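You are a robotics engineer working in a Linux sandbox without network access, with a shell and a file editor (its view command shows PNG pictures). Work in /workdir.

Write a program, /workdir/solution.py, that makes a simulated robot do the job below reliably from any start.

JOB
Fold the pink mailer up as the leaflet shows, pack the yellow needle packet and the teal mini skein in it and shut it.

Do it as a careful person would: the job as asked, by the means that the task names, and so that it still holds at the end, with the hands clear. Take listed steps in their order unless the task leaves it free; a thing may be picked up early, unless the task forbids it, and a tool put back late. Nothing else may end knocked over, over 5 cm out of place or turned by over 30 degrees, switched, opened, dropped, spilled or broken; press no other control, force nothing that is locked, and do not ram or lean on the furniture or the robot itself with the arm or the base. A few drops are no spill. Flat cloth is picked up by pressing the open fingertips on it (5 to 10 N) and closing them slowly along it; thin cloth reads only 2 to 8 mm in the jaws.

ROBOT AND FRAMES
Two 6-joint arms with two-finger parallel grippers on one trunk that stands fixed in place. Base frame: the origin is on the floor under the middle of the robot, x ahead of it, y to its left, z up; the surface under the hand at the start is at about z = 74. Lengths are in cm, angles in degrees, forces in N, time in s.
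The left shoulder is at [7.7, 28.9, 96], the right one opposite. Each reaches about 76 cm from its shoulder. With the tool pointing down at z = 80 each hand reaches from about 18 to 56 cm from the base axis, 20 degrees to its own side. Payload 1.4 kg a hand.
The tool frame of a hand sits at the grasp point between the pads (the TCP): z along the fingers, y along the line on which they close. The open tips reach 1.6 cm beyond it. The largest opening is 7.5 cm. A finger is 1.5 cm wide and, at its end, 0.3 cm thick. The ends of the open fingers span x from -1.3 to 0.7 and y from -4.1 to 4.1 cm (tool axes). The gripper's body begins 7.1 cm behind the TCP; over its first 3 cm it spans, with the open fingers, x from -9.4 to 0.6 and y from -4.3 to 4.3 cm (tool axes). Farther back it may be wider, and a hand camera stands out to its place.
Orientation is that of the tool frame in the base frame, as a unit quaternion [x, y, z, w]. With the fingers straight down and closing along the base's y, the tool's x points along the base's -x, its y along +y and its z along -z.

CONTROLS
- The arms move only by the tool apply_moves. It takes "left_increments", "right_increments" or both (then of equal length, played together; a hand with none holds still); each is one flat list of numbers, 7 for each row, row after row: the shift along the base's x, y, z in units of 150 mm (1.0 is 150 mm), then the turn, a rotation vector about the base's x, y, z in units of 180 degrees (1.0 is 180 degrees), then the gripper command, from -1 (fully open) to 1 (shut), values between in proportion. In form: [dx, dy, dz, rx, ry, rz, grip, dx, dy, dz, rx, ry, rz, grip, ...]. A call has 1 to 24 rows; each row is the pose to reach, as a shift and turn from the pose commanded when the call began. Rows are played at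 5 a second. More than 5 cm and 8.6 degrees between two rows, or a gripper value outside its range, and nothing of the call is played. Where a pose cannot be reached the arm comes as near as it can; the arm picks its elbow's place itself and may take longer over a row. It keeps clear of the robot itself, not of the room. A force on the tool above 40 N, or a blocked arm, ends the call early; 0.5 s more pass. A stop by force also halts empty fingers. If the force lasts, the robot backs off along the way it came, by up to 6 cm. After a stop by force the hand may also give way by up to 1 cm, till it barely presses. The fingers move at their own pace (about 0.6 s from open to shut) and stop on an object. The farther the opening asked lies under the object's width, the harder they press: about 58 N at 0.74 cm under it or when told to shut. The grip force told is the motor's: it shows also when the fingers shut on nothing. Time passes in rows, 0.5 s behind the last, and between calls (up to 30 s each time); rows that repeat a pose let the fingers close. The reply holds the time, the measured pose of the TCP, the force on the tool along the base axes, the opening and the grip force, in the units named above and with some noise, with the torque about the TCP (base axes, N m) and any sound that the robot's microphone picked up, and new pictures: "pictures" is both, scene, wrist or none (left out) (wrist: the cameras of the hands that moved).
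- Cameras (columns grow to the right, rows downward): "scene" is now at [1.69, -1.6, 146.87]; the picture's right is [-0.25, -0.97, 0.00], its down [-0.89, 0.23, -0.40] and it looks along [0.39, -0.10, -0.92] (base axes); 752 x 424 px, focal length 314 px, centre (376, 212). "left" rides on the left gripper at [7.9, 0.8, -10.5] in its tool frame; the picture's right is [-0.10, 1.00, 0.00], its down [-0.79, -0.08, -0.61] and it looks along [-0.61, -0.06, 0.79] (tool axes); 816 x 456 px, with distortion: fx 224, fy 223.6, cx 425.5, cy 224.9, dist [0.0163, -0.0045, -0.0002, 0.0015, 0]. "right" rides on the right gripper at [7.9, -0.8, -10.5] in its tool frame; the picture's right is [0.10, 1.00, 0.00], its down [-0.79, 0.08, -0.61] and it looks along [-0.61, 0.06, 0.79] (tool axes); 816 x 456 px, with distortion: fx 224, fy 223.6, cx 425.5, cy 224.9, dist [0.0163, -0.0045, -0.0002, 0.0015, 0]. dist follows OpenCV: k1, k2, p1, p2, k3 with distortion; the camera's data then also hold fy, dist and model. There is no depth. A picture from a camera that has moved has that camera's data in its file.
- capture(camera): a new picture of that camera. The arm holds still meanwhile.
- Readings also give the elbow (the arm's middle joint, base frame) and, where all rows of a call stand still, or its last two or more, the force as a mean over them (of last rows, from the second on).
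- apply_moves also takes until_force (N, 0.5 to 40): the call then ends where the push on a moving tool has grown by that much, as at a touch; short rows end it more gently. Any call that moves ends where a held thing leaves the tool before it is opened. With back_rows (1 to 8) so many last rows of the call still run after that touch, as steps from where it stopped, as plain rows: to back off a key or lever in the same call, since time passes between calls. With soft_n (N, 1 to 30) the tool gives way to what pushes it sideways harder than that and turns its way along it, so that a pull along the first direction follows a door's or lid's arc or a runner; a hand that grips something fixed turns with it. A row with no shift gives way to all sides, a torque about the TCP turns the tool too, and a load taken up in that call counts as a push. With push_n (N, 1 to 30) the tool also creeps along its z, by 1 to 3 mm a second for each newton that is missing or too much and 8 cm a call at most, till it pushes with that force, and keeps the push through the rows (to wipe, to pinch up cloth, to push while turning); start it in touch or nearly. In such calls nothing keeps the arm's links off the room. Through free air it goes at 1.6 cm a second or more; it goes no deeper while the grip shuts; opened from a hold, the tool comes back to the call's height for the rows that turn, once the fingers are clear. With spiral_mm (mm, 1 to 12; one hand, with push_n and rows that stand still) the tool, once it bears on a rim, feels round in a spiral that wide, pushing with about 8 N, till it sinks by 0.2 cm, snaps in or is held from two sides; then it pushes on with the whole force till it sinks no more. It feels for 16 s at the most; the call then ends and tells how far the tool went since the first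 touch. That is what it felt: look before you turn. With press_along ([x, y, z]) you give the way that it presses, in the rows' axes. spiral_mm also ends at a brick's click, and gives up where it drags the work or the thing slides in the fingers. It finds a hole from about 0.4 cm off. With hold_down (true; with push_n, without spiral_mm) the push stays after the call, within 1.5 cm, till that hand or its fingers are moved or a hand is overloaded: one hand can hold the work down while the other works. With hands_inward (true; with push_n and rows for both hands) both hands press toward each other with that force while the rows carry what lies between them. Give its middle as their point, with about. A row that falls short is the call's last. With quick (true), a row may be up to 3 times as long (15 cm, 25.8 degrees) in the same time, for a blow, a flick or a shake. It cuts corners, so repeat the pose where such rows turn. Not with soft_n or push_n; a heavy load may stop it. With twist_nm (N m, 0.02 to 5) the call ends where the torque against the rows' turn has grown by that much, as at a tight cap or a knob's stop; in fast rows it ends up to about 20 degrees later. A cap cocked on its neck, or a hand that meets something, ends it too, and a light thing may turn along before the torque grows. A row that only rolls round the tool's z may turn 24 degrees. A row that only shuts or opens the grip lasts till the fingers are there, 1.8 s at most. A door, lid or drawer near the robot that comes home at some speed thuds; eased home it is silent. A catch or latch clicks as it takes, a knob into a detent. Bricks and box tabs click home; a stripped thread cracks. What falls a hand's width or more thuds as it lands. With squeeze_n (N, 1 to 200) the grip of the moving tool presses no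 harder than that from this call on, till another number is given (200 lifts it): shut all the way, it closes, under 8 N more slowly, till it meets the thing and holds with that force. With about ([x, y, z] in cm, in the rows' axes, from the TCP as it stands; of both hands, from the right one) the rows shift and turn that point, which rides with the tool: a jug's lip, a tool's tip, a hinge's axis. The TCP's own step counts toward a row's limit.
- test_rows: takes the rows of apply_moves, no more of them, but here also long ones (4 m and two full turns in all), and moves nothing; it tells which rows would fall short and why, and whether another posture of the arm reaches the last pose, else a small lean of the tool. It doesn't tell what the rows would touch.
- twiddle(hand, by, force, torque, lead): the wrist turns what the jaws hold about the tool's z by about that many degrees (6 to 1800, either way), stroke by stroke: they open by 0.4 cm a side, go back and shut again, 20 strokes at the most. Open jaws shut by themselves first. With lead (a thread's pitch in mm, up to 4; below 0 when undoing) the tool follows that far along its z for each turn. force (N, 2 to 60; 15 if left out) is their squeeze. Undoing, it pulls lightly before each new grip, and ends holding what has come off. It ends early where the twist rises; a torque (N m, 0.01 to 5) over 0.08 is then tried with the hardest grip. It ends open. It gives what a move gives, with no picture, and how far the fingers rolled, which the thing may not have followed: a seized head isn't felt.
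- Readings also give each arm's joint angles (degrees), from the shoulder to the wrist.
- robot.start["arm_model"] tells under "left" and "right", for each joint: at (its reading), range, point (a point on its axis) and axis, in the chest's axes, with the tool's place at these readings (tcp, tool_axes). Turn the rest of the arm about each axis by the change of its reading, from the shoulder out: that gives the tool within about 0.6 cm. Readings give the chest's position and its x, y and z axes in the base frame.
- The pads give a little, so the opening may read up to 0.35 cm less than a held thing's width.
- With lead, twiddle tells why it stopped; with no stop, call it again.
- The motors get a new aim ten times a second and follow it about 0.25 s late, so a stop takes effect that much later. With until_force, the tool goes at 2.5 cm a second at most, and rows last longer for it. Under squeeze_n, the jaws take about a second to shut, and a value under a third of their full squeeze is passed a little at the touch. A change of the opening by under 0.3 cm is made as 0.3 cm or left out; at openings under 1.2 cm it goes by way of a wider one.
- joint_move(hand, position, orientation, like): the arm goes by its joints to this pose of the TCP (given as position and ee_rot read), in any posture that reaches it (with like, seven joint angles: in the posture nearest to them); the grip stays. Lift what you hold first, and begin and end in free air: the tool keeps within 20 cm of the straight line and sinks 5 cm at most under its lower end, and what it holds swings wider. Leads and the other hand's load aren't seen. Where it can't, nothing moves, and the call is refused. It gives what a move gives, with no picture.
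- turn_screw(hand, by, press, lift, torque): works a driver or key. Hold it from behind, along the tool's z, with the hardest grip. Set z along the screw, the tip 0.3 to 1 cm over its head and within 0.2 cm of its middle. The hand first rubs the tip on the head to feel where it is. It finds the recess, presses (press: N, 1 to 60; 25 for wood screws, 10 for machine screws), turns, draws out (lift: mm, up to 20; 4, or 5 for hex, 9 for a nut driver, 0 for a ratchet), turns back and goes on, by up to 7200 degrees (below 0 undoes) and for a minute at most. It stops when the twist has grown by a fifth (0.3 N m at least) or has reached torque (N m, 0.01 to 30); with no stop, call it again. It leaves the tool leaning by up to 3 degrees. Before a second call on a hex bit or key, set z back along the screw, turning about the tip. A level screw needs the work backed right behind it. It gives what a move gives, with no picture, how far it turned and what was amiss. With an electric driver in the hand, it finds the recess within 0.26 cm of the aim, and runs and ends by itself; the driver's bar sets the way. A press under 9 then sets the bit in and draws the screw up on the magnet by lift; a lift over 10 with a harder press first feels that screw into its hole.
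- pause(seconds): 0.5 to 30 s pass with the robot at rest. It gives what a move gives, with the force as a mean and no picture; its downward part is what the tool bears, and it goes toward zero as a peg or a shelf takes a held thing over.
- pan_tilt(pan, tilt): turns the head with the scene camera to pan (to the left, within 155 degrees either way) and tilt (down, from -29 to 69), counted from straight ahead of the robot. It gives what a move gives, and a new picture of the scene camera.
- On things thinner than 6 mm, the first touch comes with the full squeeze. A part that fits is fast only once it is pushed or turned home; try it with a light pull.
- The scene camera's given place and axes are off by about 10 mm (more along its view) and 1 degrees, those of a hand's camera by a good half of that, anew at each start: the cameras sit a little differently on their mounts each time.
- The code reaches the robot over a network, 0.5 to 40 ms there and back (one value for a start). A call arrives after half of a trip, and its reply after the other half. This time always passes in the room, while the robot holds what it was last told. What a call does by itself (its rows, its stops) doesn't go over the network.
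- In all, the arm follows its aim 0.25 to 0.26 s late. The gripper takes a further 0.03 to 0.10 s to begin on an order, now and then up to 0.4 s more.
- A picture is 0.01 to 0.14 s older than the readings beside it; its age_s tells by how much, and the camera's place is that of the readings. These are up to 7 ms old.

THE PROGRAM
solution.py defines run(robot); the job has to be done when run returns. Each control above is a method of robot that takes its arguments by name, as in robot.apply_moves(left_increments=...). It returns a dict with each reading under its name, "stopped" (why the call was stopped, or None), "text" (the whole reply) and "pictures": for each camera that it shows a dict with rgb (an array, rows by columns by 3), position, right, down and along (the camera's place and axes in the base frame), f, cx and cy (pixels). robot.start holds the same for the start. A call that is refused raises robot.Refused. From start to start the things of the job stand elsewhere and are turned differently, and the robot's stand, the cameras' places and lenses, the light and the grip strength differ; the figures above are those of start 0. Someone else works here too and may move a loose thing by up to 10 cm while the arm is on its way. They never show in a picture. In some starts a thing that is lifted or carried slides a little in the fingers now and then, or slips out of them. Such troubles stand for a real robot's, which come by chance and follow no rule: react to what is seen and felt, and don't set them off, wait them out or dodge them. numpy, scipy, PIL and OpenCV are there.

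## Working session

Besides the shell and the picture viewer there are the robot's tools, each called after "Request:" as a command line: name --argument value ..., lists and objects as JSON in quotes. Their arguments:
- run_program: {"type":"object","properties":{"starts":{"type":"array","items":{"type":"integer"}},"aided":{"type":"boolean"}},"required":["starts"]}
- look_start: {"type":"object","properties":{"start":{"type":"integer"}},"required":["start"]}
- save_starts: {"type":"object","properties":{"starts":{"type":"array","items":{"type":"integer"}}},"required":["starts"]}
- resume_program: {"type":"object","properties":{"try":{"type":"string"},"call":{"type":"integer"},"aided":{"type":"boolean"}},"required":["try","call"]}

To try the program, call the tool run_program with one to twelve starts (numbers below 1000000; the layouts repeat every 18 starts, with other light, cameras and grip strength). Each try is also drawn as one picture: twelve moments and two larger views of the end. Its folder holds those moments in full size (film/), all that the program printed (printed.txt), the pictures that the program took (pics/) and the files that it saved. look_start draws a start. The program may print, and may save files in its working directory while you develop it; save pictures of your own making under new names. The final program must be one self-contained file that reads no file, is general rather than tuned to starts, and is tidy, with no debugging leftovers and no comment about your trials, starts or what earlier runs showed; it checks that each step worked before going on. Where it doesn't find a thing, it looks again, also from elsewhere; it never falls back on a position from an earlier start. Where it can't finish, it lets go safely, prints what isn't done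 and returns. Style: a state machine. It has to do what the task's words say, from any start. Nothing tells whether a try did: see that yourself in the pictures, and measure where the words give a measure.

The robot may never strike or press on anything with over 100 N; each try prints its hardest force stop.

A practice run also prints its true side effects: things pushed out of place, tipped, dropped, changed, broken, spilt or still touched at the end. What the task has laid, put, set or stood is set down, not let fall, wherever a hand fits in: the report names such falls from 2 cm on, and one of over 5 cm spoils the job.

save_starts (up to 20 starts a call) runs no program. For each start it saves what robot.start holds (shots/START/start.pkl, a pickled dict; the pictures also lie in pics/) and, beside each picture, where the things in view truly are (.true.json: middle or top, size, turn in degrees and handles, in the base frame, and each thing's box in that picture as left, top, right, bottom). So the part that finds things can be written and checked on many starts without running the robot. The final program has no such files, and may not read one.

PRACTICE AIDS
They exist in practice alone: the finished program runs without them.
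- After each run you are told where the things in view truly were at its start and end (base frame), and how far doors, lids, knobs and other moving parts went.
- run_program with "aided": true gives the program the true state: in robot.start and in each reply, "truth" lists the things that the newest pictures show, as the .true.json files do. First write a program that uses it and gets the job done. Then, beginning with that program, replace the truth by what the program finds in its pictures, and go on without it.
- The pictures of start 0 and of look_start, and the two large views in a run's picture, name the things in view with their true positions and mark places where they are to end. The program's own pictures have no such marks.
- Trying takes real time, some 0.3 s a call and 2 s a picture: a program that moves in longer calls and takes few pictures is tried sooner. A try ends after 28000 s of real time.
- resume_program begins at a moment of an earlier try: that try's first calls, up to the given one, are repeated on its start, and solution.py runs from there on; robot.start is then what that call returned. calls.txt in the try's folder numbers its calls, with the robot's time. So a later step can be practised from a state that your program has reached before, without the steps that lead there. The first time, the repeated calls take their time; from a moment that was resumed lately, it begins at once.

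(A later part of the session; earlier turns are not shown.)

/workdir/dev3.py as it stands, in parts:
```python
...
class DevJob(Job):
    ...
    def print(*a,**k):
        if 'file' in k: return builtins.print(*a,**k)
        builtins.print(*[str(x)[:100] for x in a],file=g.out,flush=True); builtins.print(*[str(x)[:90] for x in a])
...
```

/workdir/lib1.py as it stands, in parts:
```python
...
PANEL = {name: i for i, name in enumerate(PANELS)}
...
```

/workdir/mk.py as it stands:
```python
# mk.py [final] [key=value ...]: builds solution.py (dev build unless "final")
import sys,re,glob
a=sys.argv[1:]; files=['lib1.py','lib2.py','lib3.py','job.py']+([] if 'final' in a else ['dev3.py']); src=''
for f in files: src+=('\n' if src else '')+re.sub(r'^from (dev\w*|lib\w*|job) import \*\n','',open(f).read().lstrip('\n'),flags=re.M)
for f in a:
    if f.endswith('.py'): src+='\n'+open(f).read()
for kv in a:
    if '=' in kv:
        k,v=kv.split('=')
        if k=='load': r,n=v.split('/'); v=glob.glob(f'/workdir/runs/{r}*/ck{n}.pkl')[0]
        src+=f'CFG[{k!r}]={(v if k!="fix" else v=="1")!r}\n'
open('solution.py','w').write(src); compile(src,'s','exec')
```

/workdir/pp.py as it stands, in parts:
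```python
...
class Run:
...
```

```bash
cd /workdir && cat sm.sh c.sh lg.sh && ./c.sh 110_start58 454 480; ./c.sh 110_start62 468 490
```

```text
#!/bin/bash
# sm.sh RUN...: only what is out of the ordinary (repeated states, troubles, BAD estimates), plus the last line
for d in $(for r in "$@"; do ls -d runs/$r*; done); do echo "#### $d"; python3 - $d/log.txt <<'P'
import sys,re,os
L=[re.sub(r' +',' ',re.sub(r' t=\d+','',l.rstrip())).replace('[ ','[') for l in open(sys.argv[1]) if not re.match(r' \d',l)]
B=[]
for l in L:
    if l.startswith('=='): B.append([l])
    elif B and not(l.startswith(' glance') or l.startswith(' calibrate')): B[-1].append(l)
key=lambda b:re.sub(r'^== \d+ ([^\[]*)\[.*',r'\1',b[0]).strip()
keys=[key(b) for b in B]; out=[]
for b,k in zip(B,keys):
    odd=os.environ.get('ALL') or keys.count(k)>1 and k!='align' or any(re.search('BAD|cut short|!|CRASH|Not done|Could not',l) for l in b[1:]) or b is B[-1]
    if odd: out.append('\n'+' '.join(b).replace('== ','').replace(' review err',' ~').replace('the force on the tool passed its limit at','')[:int(os.environ.get('W',230))]+'\n')
    else: out.append(b[0].split()[1]+':'+k[:4]+k.partition(' ')[2][:1]+' ')
print(''.join(out).replace('\n\n','\n').strip())
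P
done
#!/bin/bash
./lg.sh $1 $2 $3 | grep -v -e withdraw -e pinch_up -e in_step -e '^  !' | sed -E 's/ e\[/ [/; s/stopped in row ([0-9]+) \([a-z]+ hand\): the held[^|]*\|?/SLIP\1/; s/heard: //' | cut -c1-${W:-150}
#!/bin/bash
# lg.sh RUN [from to]: summary or the calls in a range
f=$(ls runs/$1*/log.txt | head -1)
if [ -z "$2" ]; then grep -v '^ [0-9]' $f | cut -c1-${W:-210}; else awk -v a=$2 -v b=$3 '/^ [0-9]/{n=$1} /^== [0-9]/{n=$2+.5} n>=a&&n<=b' $f | cut -c1-${W:-190}; fi
== 454 shut [ 36.2   0.6 -89. ] front=90 back=89 lid=-10 flap=62 RW=95 LW=94 t=957
 455 shut:13 R[-0.1 4.9 22.8] [-0.1 0.3 -0.2] f[0 -3 -1] w7.2 
 glance err[ 0.2 -0.1 0.3] 
 458 shut:15 R[0.1 2.3 17.7] [0.1 0. -0. ] f[2 -2 2] w6.9 back=90 lid=0 flap=99 
 459 shut:16 R[0. -2.3 13. ] [0. 1.9 6.8] f[-1 2 3] w5.1 [35.3 0.7 -89. ] lid=21 flap=124 
 460 shut:16 R[-0.1 -3. 9.9] [-0.1 1.2 3.8] f[1 -1 2] w4.6 [33.5 0.8 -88. ] lid=20 flap=128 SLIP16
 461 shut:16 L[-19. -4.7 14.1] [-0. -0. 0.1] f[1 -1 0] w7.5 R[-0.4 -3.3 7.2] e[-0.4 1. 1. ] f[-1 -2 9] w4.7 [34.3 1.1 -87. ] lid=43 
 462 shut:20 R[-0. -2.6 19.7] [-0. -0.2 -0.6] f[1 -2 0] w7.5 [34.7 0.9 -85. ] t2 lid=12 flap=56 
 463 shut:20 R[0.1 -2.5 20.1] [0.1 -0.1 -0.2] f[1 -2 0] w7.5 [34.7 0.9 -85. ] t2 
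shut was cut short: the lid does not go down
 464 back_off:5 L[-20.9 -5.2 21.6] [-0.1 0.3 -0.1] f[1 -1 -2] w7.5 lid=14 flap=59 
 465 back_off:5 R[2.8 2.4 25.8] [-0.4 0.4 -0.1] f[0 -4 -1] w7.5 
 review err[ 0.2 -0.1 0.2] flap=62/59
== 473 reopen [ 34.7   0.9 -85. ] front=90 back=90 lid=14 flap=59 RW=95 LW=94 t=998
 474 hold_side_wall:5 L[-11.2 -4.2 8.8] [-0.2 -0.7 -0.2] f[0 1 0] w0.0 
 glance err[ 0.1 -0.3 0.2] flap=62/59
 477 hold_side_wall:8 L[-8.2 -3.6 6.2] [0.1 -0.1 0. ] f[-1 0 3] w0.0 
 478 bear_down:4 L[-8.9 -3.6 6.1] [-0.6 -0.1 -0.4] f[2 1 11] w0.0 [34.6 1.2 -85. ] t2 
 479 bear_down:4 L[-8.7 -3.6 6. ] [-0.4 -0.1 -0.3] f[1 0 13] w0.0 
 480 bear_down:4 L[-8.7 -3.6 5.9] [-0.4 -0.1 -0.2] f[0 0 15] w0.0 [34.6 1.2 -86. ] LT=93 LI=87 
== 468 shut [ 35.4   0.6 -90. ] front=90 back=89 lid=-5 flap=59 RW=95 LW=93 t=978
 469 shut:13 R[-0.3 4.3 22.8] [-0.3 0.7 -0.2] f[0 -2 0] w7.2 
 BAD glance err[ 2. 0.6 -2.3] 
 474 shut:15 R[0.2 1.2 17.2] [0.2 -0.2 -0.2] f[1 0 4] w6.9 lid=4 flap=105 
 475 shut:16 R[0.1 -2.2 12.8] [0.1 2. 6.6] f[1 2 3] w5.2 [35.1 0.7 -90. ] back=91 lid=20 flap=127 
 476 shut:16 R[-0.3 -3.3 7.4] [-0.3 0.9 1.2] f[1 -1 8] w4.6 [34.5 1.1 -90. ] lid=44 flap=132 
 477 shut:16 R[-0.3 -3.3 7. ] [-0.3 0.9 0.9] f[3 -3 8] w4.6 lid=47 
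 478 shut:20 R[-0. -2.4 19.7] [-0. -0. -0.6] f[0 -3 -1] w7.5 [33.1 1. -83. ] t9 lid=13 flap=57 
 479 shut:20 R[0. -2.3 20.3] [0. 0.1 -0. ] f[1 -3 -1] w7.5 [33.1 1. -83. ] t9 flap=59 
shut was cut short: the lid does not go down
 480 back_off:5 L[-19.2 -7.4 21.6] [-0. 0.2 0. ] f[1 0 -2] w7.5 [33.1 1. -83. ] t8 flap=62 
 481 back_off:5 R[2.1 4.1 26.3] [-1.1 1.9 0.1] f[-1 0 0] w7.5 lid=17 
 review err[ 1.1 -0.6 0.2] lid=20/17 RW=98/95 skein[ 3.8 -1. -12. ] p0/22 packet[ 3. -0.9 -8. ] p0/0
== 487 reopen [ 33.   1. -83.] front=90 back=90 lid=17 flap=62 RW=95 LW=93 t=1018
 488 hold_side_wall:5 L[-11.2 -4.1 8.9] [-0.2 -0.6 -0.1] f[-1 1 1] w0.0 
 glance err[ 1.1 -0.6 0.3] lid=20/17
```

```bash
cd /workdir && cat pp.py
```

```text
# helpers for offline work on a run's data.pkl
import pickle,glob,json,os
from job import *
np.set_printoptions(precision=1,suppress=True,linewidth=200)
class Run:
    def __init__(s,name):
        s.dir=glob.glob(f'runs/{name}*')[0]; s.__dict__.update(pickle.load(open(s.dir+'/data.pkl','rb'))); s.files=None
    def rgb(s,k):
        if s.files is None:
            f=s.dir+'/keys.pkl'
            if not os.path.exists(f): pickle.dump({int(cv2.imread(p)[::7,::7].sum()):p for p in glob.glob(s.dir+'/pics/*.png')},open(f,'wb'))
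            s.files=pickle.load(open(f,'rb'))
        return cv2.imread(s.files[s.shots[k]['key']])[...,::-1].copy()
    def view(s,k):
        h=s.shots[k]; return View(h['camera'],dict(h['pic'],rgb=s.rgb(k)),h['reading'],s.looks[-1]['gains'][h['camera']])
    def belief(s,look,truth=False):
        B=Belief(); B.x,B.cov=look['x'].copy(),look['cov'].copy()
        if truth: B.x=look['after'].copy(); B.x[B.ANGLES]=s.shots[look['last']-1]['tang']
        return B
def overlay(view,B,scale=1,draw=True):
    im=cv2.resize(view.rgb,None,fx=scale,fy=scale,interpolation=cv2.INTER_CUBIC); eye,axes=B.eye(view); A=B.x[B.ANGLES]
    pts,mid,out,face=rim_points(eye,A); vis=cast(eye,pts,*fold(A)).min(0)>.985; px=view.project(pts,eye,axes)
    if draw:
        for p in px[vis&view.sees(pts,eye,axes)]: cv2.circle(im,tuple(np.round(((p+.5)*scale-.5)*8).astype(int).tolist()),6,(0,255,0),-1,cv2.LINE_AA,3)
    return im,px
def crop(view,B,size=460,draw=True,pad=10):
    _,px=overlay(view,B); lo=np.maximum(px.min(0)-pad,0); hi=np.minimum(px.max(0)+pad,view.rgb.shape[1::-1]); sc=size/max(hi-lo)
    im=overlay(view,B,sc,draw)[0]; a,b=(lo*sc).astype(int),(hi*sc).astype(int); im=im[a[1]:b[1],a[0]:b[0]][:size,:size]
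    out=np.zeros((size,size,3),'u1'); out[:im.shape[0],:im.shape[1]]=im; return out
def sheet(tiles,cols,path='v/a.png'):
    tiles=list(tiles)
    while len(tiles)%cols: tiles.append(tiles[0]*0)
    cv2.imwrite(path,np.vstack([np.hstack(tiles[i:i+cols]) for i in range(0,len(tiles),cols)])[...,::-1])
```

```bash
cd /workdir && for d in runs/110_start5[6-9]* runs/110_start6[01]* runs/101_start*; do echo "### $d"; awk '/^== .* shut/{p=1} p' $d/log.txt | grep -E '^==|shut:|glance|push_lid|bear_down' | head -12 | sed -E 's/ e\[/ [/; s/stopped in row ([0-9]+) \([a-z]+ hand\): the held[^|]*\|?/SLIP\1/' | cut -c1-150; done
```

```text
### runs/110_start56
== 494 shut [ 35.8   0.9 -89. ] front=90 back=89 lid=-6 flap=62 RW=93 LW=92 t=1007
 495 shut:13 R[0. 3.9 22.9] [0. 0.2 0. ] f[1 -1 0] w6.9 
 glance err[ 0.6 -0.6 -0.4] 
 498 shut:15 R[0.2 1.2 17.2] [0.2 -0.3 -0.2] f[0 -2 2] w6.9 lid=2 flap=101 
 499 shut:16 R[0. -2.7 12.5] [0. 1.5 6.3] f[0 1 5] w4.9 [35.5 0.9 -89. ] back=91 lid=30 flap=121 
 500 shut:16 R[0.2 -4.6 5.9] [0.2 -0.4 -0.3] f[-1 -1 3] w4.6 [35.4 0.9 -90. ] lid=71 flap=127 
 501 push_lid_home:1 R[0.4 -0.9 6.6] [0.4 0.2 -0.2] f[1 1 5] w7.5 [35.1 0.8 -91. ] lid=90 flap=89 
 502 bear_down:4 R[0.4 -1. 6.4] [0.4 0.1 -0.2] f[7 -5 20] w7.5 lid=92 flap=88 
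 503 bear_down:4 R[0.3 -0.9 6.5] [0.3 0.2 -0.4] f[2 -1 11] w7.5 
 504 push_lid_home:3 
 505 push_lid_home:4 R[-0. -1.1 11.7] [-0. 0. 0.1] f[1 -1 0] w7.5 
== end 511 [ 35.    0.7 -91. ] base=0 front=89 back=91 lid=92 flap=88 RFE=90 RBE=90 RO=90 RT=90 RI=90 RW=93 LFE=90 LBE=90 LO=90 LT=90 LI=89 LW=92 t=10
### runs/110_start57
== 469 shut [ 35.7   0.2 -90. ] front=90 back=89 lid=-6 flap=61 RW=95 LW=95 t=992
 470 shut:13 R[0. 4.1 23. ] [0. 0.3 0.1] f[1 -1 0] w7.2 
 glance err[ 1.2 -0.1 -0.1] 
 473 shut:15 R[0.1 1.6 17.4] [0.1 0. -0. ] f[1 -2 1] w7.2 lid=1 flap=99 
 474 shut:16 R[0.1 -2.3 12.9] [0.1 2. 6.7] f[0 1 4] w4.9 [34.9 0.2 -90. ] back=91 lid=21 flap=126 
 475 shut:16 R[0.1 -4.4 6.4] [0.1 -0.2 0.2] f[1 -1 4] w4.6 lid=63 flap=135 
 476 shut:16 R[0.1 -4.4 6. ] [0.1 -0.2 -0.2] f[0 -1 4] w4.6 lid=66 
 477 push_lid_home:1 R[0. -0.6 6.8] [0. 0.5 -0. ] f[0 1 5] w7.5 [34.7 0.5 -92. ] lid=87 flap=93 
 478 bear_down:4 R[0.2 -0.8 6.4] [0.2 0.3 -0.2] f[0 1 5] w7.5 lid=91 flap=89 
 479 bear_down:4 R[0.2 -0.9 6.4] [0.2 0.2 -0.1] f[2 -1 9] w7.5 
 480 push_lid_home:3 
 481 push_lid_home:4 R[-0.1 -0.9 11.8] [-0.1 0.2 0.2] f[0 0 -1] w7.5 [34.1 0.1 -93. ] 
### runs/110_start58
== 454 shut [ 36.2   0.6 -89. ] front=90 back=89 lid=-10 flap=62 RW=95 LW=94 t=957
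 455 shut:13 R[-0.1 4.9 22.8] [-0.1 0.3 -0.2] f[0 -3 -1] w7.2 
 glance err[ 0.2 -0.1 0.3] 
 458 shut:15 R[0.1 2.3 17.7] [0.1 0. -0. ] f[2 -2 2] w6.9 back=90 lid=0 flap=99 
 459 shut:16 R[0. -2.3 13. ] [0. 1.9 6.8] f[-1 2 3] w5.1 [35.3 0.7 -89. ] lid=21 flap=124 
 460 shut:16 R[-0.1 -3. 9.9] [-0.1 1.2 3.8] f[1 -1 2] w4.6 [33.5 0.8 -88. ] lid=20 flap=128 SLIP16
 461 shut:16 L[-19. -4.7 14.1] [-0. -0. 0.1] f[1 -1 0] w7.5 R[-0.4 -3.3 7.2] e[-0.4 1. 1. ] f[-1 -2 9] w4.7 [34.3 1.1 -87. ] lid=43 
 462 shut:20 R[-0. -2.6 19.7] [-0. -0.2 -0.6] f[1 -2 0] w7.5 [34.7 0.9 -85. ] t2 lid=12 flap=56 
 463 shut:20 R[0.1 -2.5 20.1] [0.1 -0.1 -0.2] f[1 -2 0] w7.5 [34.7 0.9 -85. ] t2 
== 473 reopen [ 34.7   0.9 -85. ] front=90 back=90 lid=14 flap=59 RW=95 LW=94 t=998
 glance err[ 0.1 -0.3 0.2] flap=62/59
 478 bear_down:4 L[-8.9 -3.6 6.1] [-0.6 -0.1 -0.4] f[2 1 11] w0.0 [34.6 1.2 -85. ] t2 
### runs/110_start59
== 458 shut [ 36.3  -0.3 -89. ] front=90 back=89 lid=-5 flap=61 RW=90 LW=92 t=965
 459 shut:13 R[-0. 3.8 22.8] [-0. 0.1 -0.1] f[1 -2 -1] w7.2 
 glance err[0.2 0.5 0.1] 
 462 shut:15 R[0.2 1.1 17.3] [0.2 -0.4 -0.1] f[0 -2 1] w7.2 lid=3 flap=98 
 463 shut:16 R[0.1 -3. 12.3] [0.1 1.2 6.1] f[0 1 5] w4.8 back=91 lid=34 flap=119 
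 464 shut:16 R[-0. -4.3 6. ] [-0. -0.1 -0.2] f[0 -1 1] w4.6 [36.7 0. -90. ] lid=72 flap=122 SLIP20
 465 shut:16 L[-18.9 -5. 14. ] [0.1 -0. -0. ] f[0 -2 0] w7.5 R[0.1 -4.3 6. ] e[0.1 -0.1 -0.2] f[0 1 5] w4.6 
 466 push_lid_home:1 R[0.5 -1.3 6.5] [0.5 -0.2 -0.4] f[4 -3 13] w7.5 [36. -0.5 -91. ] lid=91 flap=88 
 467 bear_down:4 R[0.5 -1.4 6.4] [0.5 -0.3 -0.2] f[9 -5 23] w7.5 
 468 bear_down:4 R[0.5 -1.4 6.5] [0.5 -0.3 -0.4] f[4 -1 14] w7.5 
 469 bear_down:4 R[0.5 -1.3 6.5] [0.5 -0.2 -0.6] f[3 1 9] w7.5 
 470 push_lid_home:3 
### runs/110_start60
== 446 shut [ 36.8   0.4 -89. ] front=90 back=89 lid=-3 flap=58 RW=94 LW=94 t=939
 447 shut:13 R[-0.2 3.6 22.8] [-0.2 0.4 -0.1] f[1 -3 0] w7.2 
 glance err[ 0. -0.3 -0.6] 
 450 shut:15 R[-0. 0.6 17. ] [-0. -0.4 -0.2] f[1 -1 1] w7.2 lid=5 flap=99 
 451 shut:16 R[0. -2.9 12.5] [0. 1.3 6.3] f[0 0 4] w5.0 back=91 lid=32 flap=116 
 452 shut:16 R[0.1 -4.2 9.2] [0.1 0.1 3. ] f[1 -1 2] w4.6 lid=52 flap=122 SLIP14
 453 shut:16 L[-19. -5.4 14. ] [0. -0. 0.] f[0 0 1] w7.5 R[0.3 -4.6 5.8] e[0.3 -0.3 -0.3] f[-1 0 4] w4.6 [37. 0.4 -90. ] lid=72 flap=121 
 454 push_lid_home:1 R[0.6 -1.1 6.5] [0.6 -0. -0.4] f[1 0 4] w7.5 [36.6 0.2 -91. ] front=89 lid=91 flap=88 
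 455 bear_down:4 R[0.5 -1.3 6.3] [0.5 -0.2 -0.3] f[4 -4 16] w7.5 
 456 bear_down:4 R[0.5 -1.3 6.4] [0.5 -0.2 -0.5] f[2 0 11] w7.5 
 457 bear_down:4 R[0.5 -1.3 6.4] [0.5 -0.2 -0.5] f[2 -2 10] w7.5 
 458 push_lid_home:3 
### runs/110_start61
== 520 shut [ 36.8   0.2 -87. ] front=90 back=89 lid=-2 flap=54 RW=94 LW=94 t=1064
 521 shut:13 R[-0.2 3.4 23.3] [-0.2 0.6 0.2] f[1 -3 -1] w7.2 
 glance err[ 0.5 -0.6 -0.7] 
 524 shut:15 R[0.1 0.3 16.9] [0.1 -0.3 -0.1] f[0 2 2] w6.9 lid=7 flap=100 
 525 shut:16 R[0.1 -2.9 12.4] [0.1 1.4 6.2] f[0 0 4] w4.8 [36.4 0.2 -87. ] back=91 lid=31 flap=121 
 526 shut:16 R[0.3 -4.7 5.6] [0.3 -0.5 -0.5] f[1 -2 7] w4.5 lid=74 flap=124 
 527 push_lid_home:1 R[0.4 -1.2 6.5] [0.4 -0.1 -0.3] f[0 1 7] w7.5 [36.4 0.1 -89. ] front=89 lid=91 flap=88 
 528 bear_down:4 R[0.4 -1.3 6.4] [0.4 -0.2 -0.2] f[4 -2 16] w7.5 
 529 bear_down:4 R[0.4 -1.2 6.5] [0.4 -0.1 -0.4] f[2 0 9] w7.5 
 530 push_lid_home:3 
 531 push_lid_home:4 R[-0.1 -1.1 11.7] [-0.1 0. 0.1] f[1 0 -1] w7.5 
== end 537 [ 36.2   0.  -89. ] base=0 front=89 back=91 lid=91 flap=88 RFE=90 RBE=90 RO=90 RT=89 RI=90 RW=94 LFE=90 LBE=90 LO=90 LT=91 LI=89 LW=94 t=11
### runs/101_start49
== 469 shut [ 36.2   0.8 -89. ] front=90 back=89 lid=-11 flap=62 RW=94 LW=93 t=977
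 470 shut:13 R[0.2 4.8 22.9] [0.2 -0.1 -0.1] f[1 -2 -1] w7.2 
 glance err[ 0.6 -0.3 -0.2] RW=98/94
 475 shut:15 R[0.1 2.5 17.7] [0.1 0. -0.1] f[2 -3 3] w7.2 back=90 lid=-1 flap=102 
 476 shut:16 R[0. -2.1 13.2] [0. 2.1 7. ] f[0 2 4] w5.1 [35.9 0.8 -90. ] lid=22 flap=123 
 477 shut:16 R[0. -4.2 7.7] [0. -0. 1.6] f[0 0 4] w4.6 [35.6 0.8 -90. ] lid=56 flap=133 
 478 shut:16 R[0. -4.5 5.9] [0. -0.3 -0.3] f[0 -1 4] w4.7 lid=70 flap=131 
 479 push_lid_home:2 R[0.1 -0.9 6.8] [0.1 0.2 -0.1] f[0 0 5] w7.5 [35.3 0.9 -92. ] front=89 lid=91 flap=89 
 480 push_lid_home:3 
 481 push_lid_home:4 R[-0.1 -1. 11.8] [-0.1 0.1 0.2] f[0 1 -1] w7.5 
== end 487 [ 35.3   0.9 -92. ] base=0 front=89 back=91 lid=91 flap=88 RFE=90 RBE=90 RO=90 RT=90 RI=90 RW=94 LFE=90 LBE=90 LO=90 LT=91 LI=89 LW=93 t=10
### runs/101_start50
== 505 shut [ 37.6   0.7 -90. ] front=90 back=89 lid=-2 flap=64 RW=96 LW=95 t=1064
 506 shut:13 R[-0.4 2.6 22.3] [-0.4 -0. -0.2] f[1 -3 -1] w7.2 
 glance err[ 0. -0.7 0.1] 
 509 shut:15 R[0.1 0.4 16.9] [0.1 -0.3 -0.1] f[0 2 3] w7.2 [37.7 0.6 -89. ] lid=6 flap=101 
 510 shut:16 R[0.1 -2.7 12.3] [0.1 1.5 6.1] f[1 2 3] w4.8 [36.9 0.7 -90. ] back=91 lid=28 flap=127 
 511 shut:16 R[0.2 -4.6 5.8] [0.2 -0.3 -0.4] f[1 -1 3] w4.6 lid=71 flap=132 
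 512 push_lid_home:2 R[0.2 -0.9 6.6] [0.2 0.2 -0.2] f[1 0 6] w7.5 [36.6 1. -91. ] front=89 lid=91 flap=89 
 513 push_lid_home:3 
 514 push_lid_home:4 R[-0.3 -1. 11.7] [-0.2 0.1 0.1] f[0 1 -1] w7.5 
== end 520 [ 36.6   1.  -91. ] base=0 front=89 back=91 lid=91 flap=88 RFE=90 RBE=90 RO=90 RT=89 RI=90 RW=96 LFE=90 LBE=90 LO=90 LT=91 LI=88 LW=95 t=11
### runs/101_start51
== 510 shut [ 36.2   0.5 -89. ] front=90 back=89 lid=-6 flap=61 RW=94 LW=93 t=1042
 511 shut:13 R[0.2 3.8 22.7] [0.2 0.2 -0.2] f[1 -2 -1] w7.2 
 glance err[ 0.4 -0.5 -1.3] 
 514 shut:15 R[0.2 1.1 17.3] [0.2 -0.3 -0.1] f[0 -1 3] w7.2 lid=4 flap=99 
 515 shut:16 R[0. -2.5 12.7] [0. 1.7 6.5] f[0 1 3] w4.9 [36. 0.6 -89. ] back=91 lid=28 flap=122 
 516 shut:16 R[0.2 -4.6 5.8] [0.2 -0.4 -0.4] f[0 -1 4] w4.6 [35.9 0.5 -90. ] lid=72 flap=126 
 517 push_lid_home:2 R[0.3 -1. 6.6] [0.3 0.1 -0.3] f[2 0 5] w7.5 [35.7 0.4 -92. ] lid=91 flap=88 
 518 push_lid_home:3 
 519 push_lid_home:4 R[-0. -1.1 11.6] [-0. -0. 0.] f[0 0 -1] w7.5 
== end 525 [ 35.7   0.4 -92. ] base=0 front=89 back=91 lid=91 flap=88 RFE=90 RBE=90 RO=90 RT=90 RI=89 RW=94 LFE=90 LBE=90 LO=90 LT=90 LI=89 LW=93 t=10
### runs/101_start52
== 458 shut [ 36.7  -0.2 -90. ] front=90 back=89 lid=-5 flap=60 RW=94 LW=92 t=969
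 459 shut:13 R[-0.2 3.9 23. ] [-0.2 0.3 0.1] f[0 -1 0] w7.1 
 glance err[0. 0.3 0.3] 
 462 shut:15 R[0. 1.4 17.1] [0. 0. -0.3] f[2 -3 2] w7.2 lid=2 flap=102 
 463 shut:16 R[-0.1 -2.2 12.8] [-0.1 2. 6.7] f[1 2 2] w4.9 [36.2 -0.1 -90. ] back=91 lid=24 flap=124 
 464 shut:16 R[0.1 -4.3 6.9] [0.1 -0. 0.7] f[1 -2 5] w4.6 lid=62 flap=132 
 465 shut:16 R[0.1 -4.4 5.9] [0.1 -0.1 -0.3] f[1 -1 3] w4.6 lid=68 
 466 push_lid_home:2 R[0.1 -0.7 6.8] [0.1 0.4 -0.1] f[0 1 4] w7.5 [35.8 0.1 -91. ] front=89 lid=88 flap=91 
 467 push_lid_home:3 
 468 push_lid_home:4 R[-0.1 -0.9 11.7] [-0.1 0.2 0.1] f[0 0 0] w7.5 
== end 474 [ 35.7   0.  -91. ] base=0 front=89 back=91 lid=89 flap=91 RFE=90 RBE=90 RO=90 RT=89 RI=90 RW=94 LFE=90 LBE=90 LO=90 LT=91 LI=89 LW=92 t=10
### runs/101_start53
== 475 shut [ 37.    0.9 -88. ] front=90 back=89 lid=-2 flap=62 RW=94 LW=94 t=997
 476 shut:13 R[-0.3 3.2 22.3] [-0.3 0.6 -0.3] f[0 -4 -2] w7.2 
 glance err[ 0.5 -0.8 -0.3] 
 479 shut:15 R[0. 0.4 16.9] [0. -0.2 -0.2] f[-1 3 2] w7.2 lid=7 flap=101 
 480 shut:16 R[0. -2.3 12.9] [0. 1.9 6.7] f[0 1 3] w5.0 [36.3 0.9 -88. ] back=91 lid=22 flap=125 
 481 shut:16 R[0.1 -4.3 6.9] [0.1 -0.1 0.7] f[2 -2 4] w4.7 [36. 0.9 -88. ] lid=60 flap=133 
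 482 shut:16 R[0.1 -4.4 5.9] [0.1 -0.2 -0.3] f[-1 1 3] w4.7 lid=67 
 483 push_lid_home:2 R[0.2 -0.7 6.8] [0.2 0.4 -0. ] f[1 1 5] w7.5 [36.1 1. -89. ] lid=88 flap=92 
 484 push_lid_home:3 
 485 push_lid_home:4 R[-0. -0.9 11.8] [-0. 0.2 0.2] f[0 0 -1] w7.5 
== end 491 [ 36.    0.9 -89. ] base=0 front=89 back=91 lid=88 flap=91 RFE=90 RBE=90 RO=90 RT=89 RI=90 RW=94 LFE=90 LBE=90 LO=90 LT=90 LI=89 LW=94 t=10
### runs/101_start54
== 481 shut [ 36.3  -0.5 -90. ] front=90 back=89 lid=-2 flap=61 RW=95 LW=95 t=992
 482 shut:13 R[-0.1 2.9 22.4] [-0.1 0.2 -0.2] f[1 -2 -1] w7.2 
 glance err[ 1. 0.6 -0.4] 
 485 shut:15 R[0.1 0.3 16.9] [0.1 -0.4 -0.1] f[-1 2 3] w7.2 lid=7 flap=99 
 486 shut:16 R[0.1 -2.9 12.1] [0.1 1.3 6. ] f[-1 1 2] w5.0 [35.9 -0.4 -91. ] back=91 lid=30 flap=122 
 487 shut:16 R[0.3 -4.7 5.8] [0.3 -0.5 -0.4] f[0 -1 3] w4.7 [35.9 -0.4 -90. ] lid=72 flap=126 
 488 push_lid_home:2 R[0.4 -1. 6.6] [0.4 0.1 -0.2] f[0 0 5] w7.5 [35.6 -0.5 -93. ] front=89 lid=90 flap=89 
 489 push_lid_home:3 
 490 push_lid_home:4 R[-0.1 -1.1 11.7] [-0.1 0. 0.1] f[0 0 0] w7.5 
== end 496 [ 35.5  -0.5 -93. ] base=0 front=89 back=91 lid=91 flap=88 RFE=90 RBE=90 RO=90 RT=89 RI=90 RW=95 LFE=90 LBE=90 LO=90 LT=91 LI=88 LW=95 t=10
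```

```bash
cd /workdir && python3 mk.py fix=0 load=110_start58/454 split=4 until=reopen && ls runs | tail -14
```

```text
104_start49
105_start49
106_start49
107_start49
108_start49
109_start49
110_start55
110_start56
110_start57
110_start58
110_start59
110_start60
110_start61
110_start62
```

Request:
resume_program --try "110_start58" --call 454 --aided true

```text
start 58: the program ran to its end; ended at 1008 s after 38 calls; force stops 0; side effects: none; picture: runs/111_start58/film.png
truly, at the start (base frame, cm): pink mailer middle [29.6, 8.3, 74.1], turned -76.0 degrees; yellow needle packet middle [27.3, -31.0, 74.8], turned -89.0 degrees; pink mailer inside top [30.0, 8.4, 74.3], turned -76.0 degrees; teal mini skein middle [34.8, 32.9, 75.7], turned 11.0 degrees; pink mailer right front ear middle [23.7, -5.0, 74.1], turned to -0.0 degrees (shut 90.0, open 0.0); pink mailer right outer wall middle [32.6, -3.8, 74.1], turned to -0.0 degrees (shut 90.0, open 0.0); pink mailer right wall top middle [33.4, -7.2, 74.1], turned to 0.0 degrees (shut 90.0, open 0.0); pink mailer right inner wall middle [34.2, -10.5, 74.1], turned to 0.0 degrees (shut 90.0, open 0.0); pink mailer front wall middle [20.8, 6.2, 74.1], turned to 0.0 degrees (shut 90.0, open 0.0); pink mailer right back ear middle [41.0, -0.8, 74.1], turned to 0.0 degrees (shut 90.0, open 0.0); pink mailer back wall middle [38.4, 10.5, 74.1], turned to -0.0 degrees (shut 90.0, open 0.0); pink mailer left front ear middle [18.2, 17.5, 74.1], turned to -0.0 degrees (shut 90.0, open 0.0); pink mailer right lid wing middle [49.6, 2.3, 74.1], turned to 0.0 degrees (shut 90.0, open 0.0); pink mailer left outer wall middle [26.7, 20.5, 74.1], turned to -0.0 degrees (shut 90.0, open 0.0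); pink mailer lid middle [47.1, 12.6, 74.1], turned to -0.0 degrees (shut 90.0, open 0.0); pink mailer left back ear middle [35.5, 21.7, 74.1], turned to 0.0 degrees (shut 90.0, open 0.0)
truly, at the end (base frame, cm): pink mailer middle [34.3, 0.8, 74.1], turned -85.0 degrees; yellow needle packet middle [34.6, -2.2, 75.1], turned 5.0 degrees; pink mailer inside top [34.7, 0.8, 74.3], turned -85.0 degrees; teal mini skein middle [34.4, 4.0, 76.0], turned 8.0 degrees; pink mailer left lid wing middle [35.8, 9.0, 85.5], turned to 93.7 degrees (shut 90.0, open 0.0); pink mailer right lid wing middle [37.1, -7.0, 85.5], turned to 95.1 degrees (shut 90.0, open 0.0); pink mailer left wall top middle [33.6, 9.8, 80.4], turned to 90.9 degrees (shut 90.0, open 0.0); pink mailer right wall top middle [35.0, -8.2, 80.5], turned to 89.4 degrees (shut 90.0, open 0.0); pink mailer left outer wall middle [33.6, 10.1, 77.3], turned to 89.6 degrees (shut 90.0, open 0.0); pink mailer right outer wall middle [35.0, -8.5, 77.3], turned to 89.6 degrees (shut 90.0, open 0.0); pink mailer left inner wall middle [33.6, 9.4, 77.3], turned to 88.5 degrees (shut 90.0, open 0.0); pink mailer right inner wall middle [35.0, -7.8, 77.4], turned to 89.9 degrees (shut 90.0, open 0.0); pink mailer tuck flap middle [34.6, 0.8, 92.2], turned to 61.5 degrees (shut 90.0, open 0.0); pink mailer lid middle [38.7, 1.2, 86.0], turned to 14.2 degrees (shut 90.0, open 0.0); pink mailer front wall middle [28.4, 0.3, 77.3], turned to 90.2 degrees (shut 90.0, open 0.0); pink mailer back wall middle [40.2, 1.3, 77.3], turned to 90.4 degrees (shut 90.0, open 0.0)
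truly, parts that move: pink mailer right front ear turns from 90 (shut) to 0 (open) degrees: -0 at the start, -16.9 to 142.2 on the way, 89.5 at the end; pink mailer right outer wall turns from 90 (shut) to 0 (open) degrees: -0 at the start, -0.2 to 90.6 on the way, 89.6 at the end; pink mailer right wall top turns from 90 (shut) to 0 (open) degrees: 0 at the start, -1 to 91.3 on the way, 89.4 at the end; pink mailer right inner wall turns from 90 (shut) to 0 (open) degrees: 0 at the start, 0 to 113.2 on the way, 89.9 at the end; pink mailer front wall turns from 90 (shut) to 0 (open) degrees: 0 at the start, 0 to 142.4 on the way, 90.2 at the end; pink mailer right back ear turns from 90 (shut) to 0 (open) degrees: 0 at the start, -9.9 to 140.4 on the way, 89.5 at the end; pink mailer back wall turns from 90 (shut) to 0 (open) degrees: -0 at the start, -0.1 to 141.7 on the way, 90.4 at the end; pink mailer left front ear turns from 90 (shut) to 0 (open) degrees: -0 at the start, -16.9 to 143.1 on the way, 89.5 at the end
shut was cut short: the lid does not go down
```

```bash
cd /workdir && ./c.sh 111 454 500; python3 - <<'E'
from pp import *
r=Run('111')
for l in r.log[:24]:
    A=l['ang']; print(l['n'],l['tag'],l['pose'].round(2),{k:round(A[PANEL[k]],1) for k in ('back','lid','flap','right wing','left wing','right top','left top','right inner','left inner')}.values())
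E
```

```text
== 454 shut [ 36.2   0.6 -89. ] front=90 back=89 lid=-10 flap=62 RW=95 LW=94 t=957
 455 shut:13 R[14.1 -4. 19.5] [14.1 -8.6 -3.5] f[1 -1 0] w7.5 [36.2 0.6 -89. ] front=90 back=89 lid=-10 flap=62 RFE=90 RBE=90 RO=90 RT=90 RI=90 RW=95 
 456 shut:13 R[13. -1.7 23.7] [13. -6.3 0.7] f[0 -2 0] w7.2 
 457 shut:13 R[6.4 1.8 23.9] [6.4 -2.8 0.9] f[1 -1 -1] w7.2 
 458 shut:13 R[-0.1 4.6 23. ] [-0.1 -0. 0.1] f[1 -2 -2] w7.2 
 glance err[ 0.2 -0.1 0.3] 
 461 shut:15 R[-0. 4.6 21. ] [-0. 2.3 3.3] f[-1 1 0] w6.9 lid=-8 
 462 shut:15 R[-0. 3.6 19.6] [-0. 1.3 1.9] f[0 2 2] w6.9 lid=-5 flap=76 
 463 shut:15 R[0.2 2.6 18. ] [0.2 0.3 0.4] f[1 0 2] w6.9 lid=-1 flap=95 
 464 shut:15 R[0.2 2.4 17.7] [0.2 0.1 -0. ] f[2 -3 2] w6.9 lid=-0 flap=100 
 465 shut:16 R[0.1 1.3 16.9] [0.1 5.6 10.7] f[0 2 3] w4.7 flap=108 
 466 shut:16 R[0. -0. 15.9] [0. 4.2 9.7] f[0 2 4] w5.1 lid=9 
 467 shut:16 R[0. -0.7 15. ] [0. 3.5 8.8] f[0 2 5] w5.1 lid=14 flap=113 
 468 shut:16 R[0.1 -1.4 14.2] [0.1 2.9 8. ] f[0 2 3] w5.3 [35.6 0.6 -89. ] flap=118 
 469 shut:16 R[0.1 -1.8 13.5] [0.1 2.5 7.3] f[0 1 3] w4.9 [34.9 0.6 -89. ] lid=14 flap=128 
 470 shut:16 R[0. -1.9 12.9] [0. 2.3 6.7] f[0 1 1] w4.9 [34.3 0.6 -90. ] lid=8 flap=129 
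 471 shut:16 R[0. -2.2 12.1] [0. 2. 6.] f[0 2 2] w4.9 [34.1 0.6 -89. ] lid=10 
 472 shut:16 R[0. -2.8 11.3] [0. 1.4 5.1] f[-1 2 1] w4.9 [33. 0.6 -89. ] lid=7 flap=123 
 473 shut:16 R[0.2 -3.1 10.6] [0.2 1.1 4.4] f[-1 -1 7] w4.7 [32.6 0.5 -89. ] lid=11 flap=127 
 474 shut:16 R[0.1 -2.8 9.9] [0.1 1.4 3.8] f[1 -2 12] w4.8 lid=15 flap=132 
 475 shut:16 R[-0.2 -3. 8.7] [-0.2 1.2 2.5] f[1 -2 9] w4.8 [34. 0.9 -87. ] lid=29 flap=125 
 476 shut:16 R[-0.2 -3.1 7.6] [-0.2 1.1 1.4] f[2 -3 11] w4.8 [34.3 1. -87. ] lid=39 
 477 shut:16 R[-0.2 -3.1 7.2] [-0.2 1.1 1. ] f[2 -4 10] w4.8 lid=42 
 478 shut:20 R[-0.5 -4.4 8.6] [-0.5 -1.9 -11.7] f[0 0 1] w7.5 lid=23 flap=87 
 479 shut:20 R[-0.1 -4.5 10.8] [-0.1 -2.1 -9.6] f[1 -2 0] w7.5 [34.4 1. -86. ] lid=19 flap=77 
 480 shut:20 R[-0.2 -4.3 13.2] [-0.2 -1.9 -7.1] f[0 -2 0] w7.5 lid=14 flap=73 
 481 shut:20 R[-0. -4. 15.2] [-0. -1.6 -5.2] f[0 -2 1] w7.5 [34.5 1. -86. ] t1 lid=13 flap=71 
 482 shut:20 R[-0.1 -3.2 17.5] [-0.1 -0.8 -2.8] f[0 -2 -1] w7.5 [34.4 0.9 -86. ] t3 flap=60 
 483 shut:20 R[-0. -2.6 19.8] [-0. -0.1 -0.6] f[1 -2 0] w7.5 [34.3 0.8 -86. ] t4 lid=12 flap=58 
 484 shut:20 R[-0.1 -2.4 20.3] [-0.1 0. -0. ] f[1 -2 -2] w7.5 [34.3 0.8 -86. ] t2 flap=60 
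shut was cut short: the lid does not go down
 485 back_off:5 L[-20.8 -5.3 21.7] [-0.1 0.2 0.1] f[1 -1 -1] w7.5 [34.3 0.8 -85. ] lid=14 flap=62 
 486 back_off:5 R[2.8 2.6 26.2] [-0.3 0.4 -0. ] f[0 -3 -1] w7.5 
 review err[ 0.2 -0.2 -0.6] packet[ 2.2 -0.3 -5. ] p0/0
== end 492 [ 34.3   0.8 -85. ] base=0 front=90 back=90 lid=14 flap=62 RFE=90 RBE=90 RO=90 RT=89 RI=90 RW=95 LFE=90 LBE=90 LO=90 LT=91 LI=88 LW=94 t=10
455 shut:13 [ 36.2   0.6 -89. ] dict_values([np.float64(89.2), np.float64(-9.6), np.float64(61.6), np.float64(95.1), np.float64(93.7), np.float64(89.6), np.float64(91.0), np.float64(89.7), np.float64(88.4)])
456 shut:13 [ 36.2   0.6 -89. ] dict_values([np.float64(89.2), np.float64(-9.6), np.float64(61.6), np.float64(95.1), np.float64(93.7), np.float64(89.6), np.float64(91.0), np.float64(89.7), np.float64(88.4)])
457 shut:13 [ 36.2   0.6 -89. ] dict_values([np.float64(89.2), np.float64(-9.6), np.float64(61.6), np.float64(95.1), np.float64(93.7), np.float64(89.6), np.float64(91.0), np.float64(89.7), np.float64(88.4)])
458 shut:13 [ 36.2   0.6 -89. ] dict_values([np.float64(89.2), np.float64(-9.6), np.float64(61.6), np.float64(95.1), np.float64(93.7), np.float64(89.6), np.float64(91.0), np.float64(89.7), np.float64(88.4)])
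459 glance:2 [ 36.2   0.6 -89. ] dict_values([np.float64(89.2), np.float64(-9.6), np.float64(61.6), np.float64(95.1), np.float64(93.7), np.float64(89.6), np.float64(91.0), np.float64(89.7), np.float64(88.4)])
461 shut:15 [ 36.2   0.6 -89. ] dict_values([np.float64(89.3), np.float64(-7.9), np.float64(62.0), np.float64(95.1), np.float64(93.7), np.float64(89.6), np.float64(91.0), np.float64(89.7), np.float64(88.4)])
462 shut:15 [ 36.2   0.6 -89. ] dict_values([np.float64(89.8), np.float64(-5.0), np.float64(75.8), np.float64(95.1), np.float64(93.7), np.float64(89.6), np.float64(91.0), np.float64(89.7), np.float64(88.4)])
463 shut:15 [ 36.2   0.6 -89. ] dict_values([np.float64(90.3), np.float64(-1.2), np.float64(94.8), np.float64(95.1), np.float64(93.7), np.float64(89.6), np.float64(91.0), np.float64(89.7), np.float64(88.4)])
464 shut:15 [ 36.2   0.6 -89. ] dict_values([np.float64(90.4), np.float64(-0.0), np.float64(99.7), np.float64(95.1), np.float64(93.7), np.float64(89.6), np.float64(91.0), np.float64(89.7), np.float64(88.4)])
465 shut:16 [ 36.2   0.6 -89. ] dict_values([np.float64(90.7), np.float64(0.6), np.float64(107.8), np.float64(95.1), np.float64(93.7), np.float64(89.6), np.float64(91.0), np.float64(89.7), np.float64(88.4)])
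466 shut:16 [ 36.2   0.6 -89. ] dict_values([np.float64(90.9), np.float64(9.4), np.float64(108.6), np.float64(95.1), np.float64(93.7), np.float64(89.6), np.float64(91.0), np.float64(89.7), np.float64(88.4)])
467 shut:16 [ 36.2   0.6 -89. ] dict_values([np.float64(91.2), np.float64(14.5), np.float64(112.9), np.float64(95.1), np.float64(93.7), np.float64(89.6), np.float64(91.0), np.float64(89.7), np.float64(88.4)])
468 shut:16 [ 35.6   0.6 -89. ] dict_values([np.float64(91.2), np.float64(15.2), np.float64(118.5), np.float64(95.1), np.float64(93.7), np.float64(89.6), np.float64(91.0), np.float64(89.7), np.float64(88.4)])
469 shut:16 [ 34.9   0.6 -89. ] dict_values([np.float64(91.2), np.float64(13.7), np.float64(127.9), np.float64(95.1), np.float64(93.7), np.float64(89.6), np.float64(91.0), np.float64(89.7), np.float64(88.4)])
470 shut:16 [ 34.3   0.6 -90. ] dict_values([np.float64(91.2), np.float64(8.5), np.float64(129.1), np.float64(95.1), np.float64(93.7), np.float64(89.6), np.float64(91.0), np.float64(89.8), np.float64(88.4)])
471 shut:16 [ 34.1   0.6 -89. ] dict_values([np.float64(91.2), np.float64(9.8), np.float64(128.3), np.float64(95.1), np.float64(93.7), np.float64(89.6), np.float64(91.0), np.float64(89.8), np.float64(88.4)])
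472 shut:16 [ 33.    0.6 -89. ] dict_values([np.float64(91.2), np.float64(6.7), np.float64(122.7), np.float64(95.1), np.float64(93.7), np.float64(89.6), np.float64(90.9), np.float64(89.8), np.float64(88.4)])
473 shut:16 [ 32.6   0.5 -89. ] dict_values([np.float64(91.2), np.float64(10.8), np.float64(126.7), np.float64(95.1), np.float64(93.7), np.float64(89.5), np.float64(90.9), np.float64(89.8), np.float64(88.4)])
474 shut:16 [ 32.6   0.5 -89. ] dict_values([np.float64(91.1), np.float64(14.8), np.float64(132.4), np.float64(95.1), np.float64(93.7), np.float64(89.5), np.float64(90.9), np.float64(89.8), np.float64(88.4)])
475 shut:16 [ 34.    0.9 -87. ] dict_values([np.float64(90.9), np.float64(29.2), np.float64(125.4), np.float64(95.1), np.float64(93.7), np.float64(89.5), np.float64(90.9), np.float64(89.8), np.float64(88.4)])
476 shut:16 [ 34.3   1.  -87. ] dict_values([np.float64(90.9), np.float64(38.9), np.float64(125.4), np.float64(95.1), np.float64(93.7), np.float64(89.5), np.float64(90.9), np.float64(89.8), np.float64(88.4)])
477 shut:16 [ 34.3   1.  -87. ] dict_values([np.float64(90.9), np.float64(41.7), np.float64(125.4), np.float64(95.1), np.float64(93.7), np.float64(89.5), np.float64(90.9), np.float64(89.8), np.float64(88.4)])
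478 shut:20 [ 34.4   1.1 -87. ] dict_values([np.float64(91.0), np.float64(22.7), np.float64(87.0), np.float64(95.1), np.float64(93.7), np.float64(89.5), np.float64(90.9), np.float64(89.9), np.float64(88.4)])
479 shut:20 [ 34.4   1.  -86. ] dict_values([np.float64(90.9), np.float64(18.6), np.float64(76.9), np.float64(95.1), np.float64(93.7), np.float64(89.5), np.float64(90.9), np.float64(89.9), np.float64(88.4)])
```

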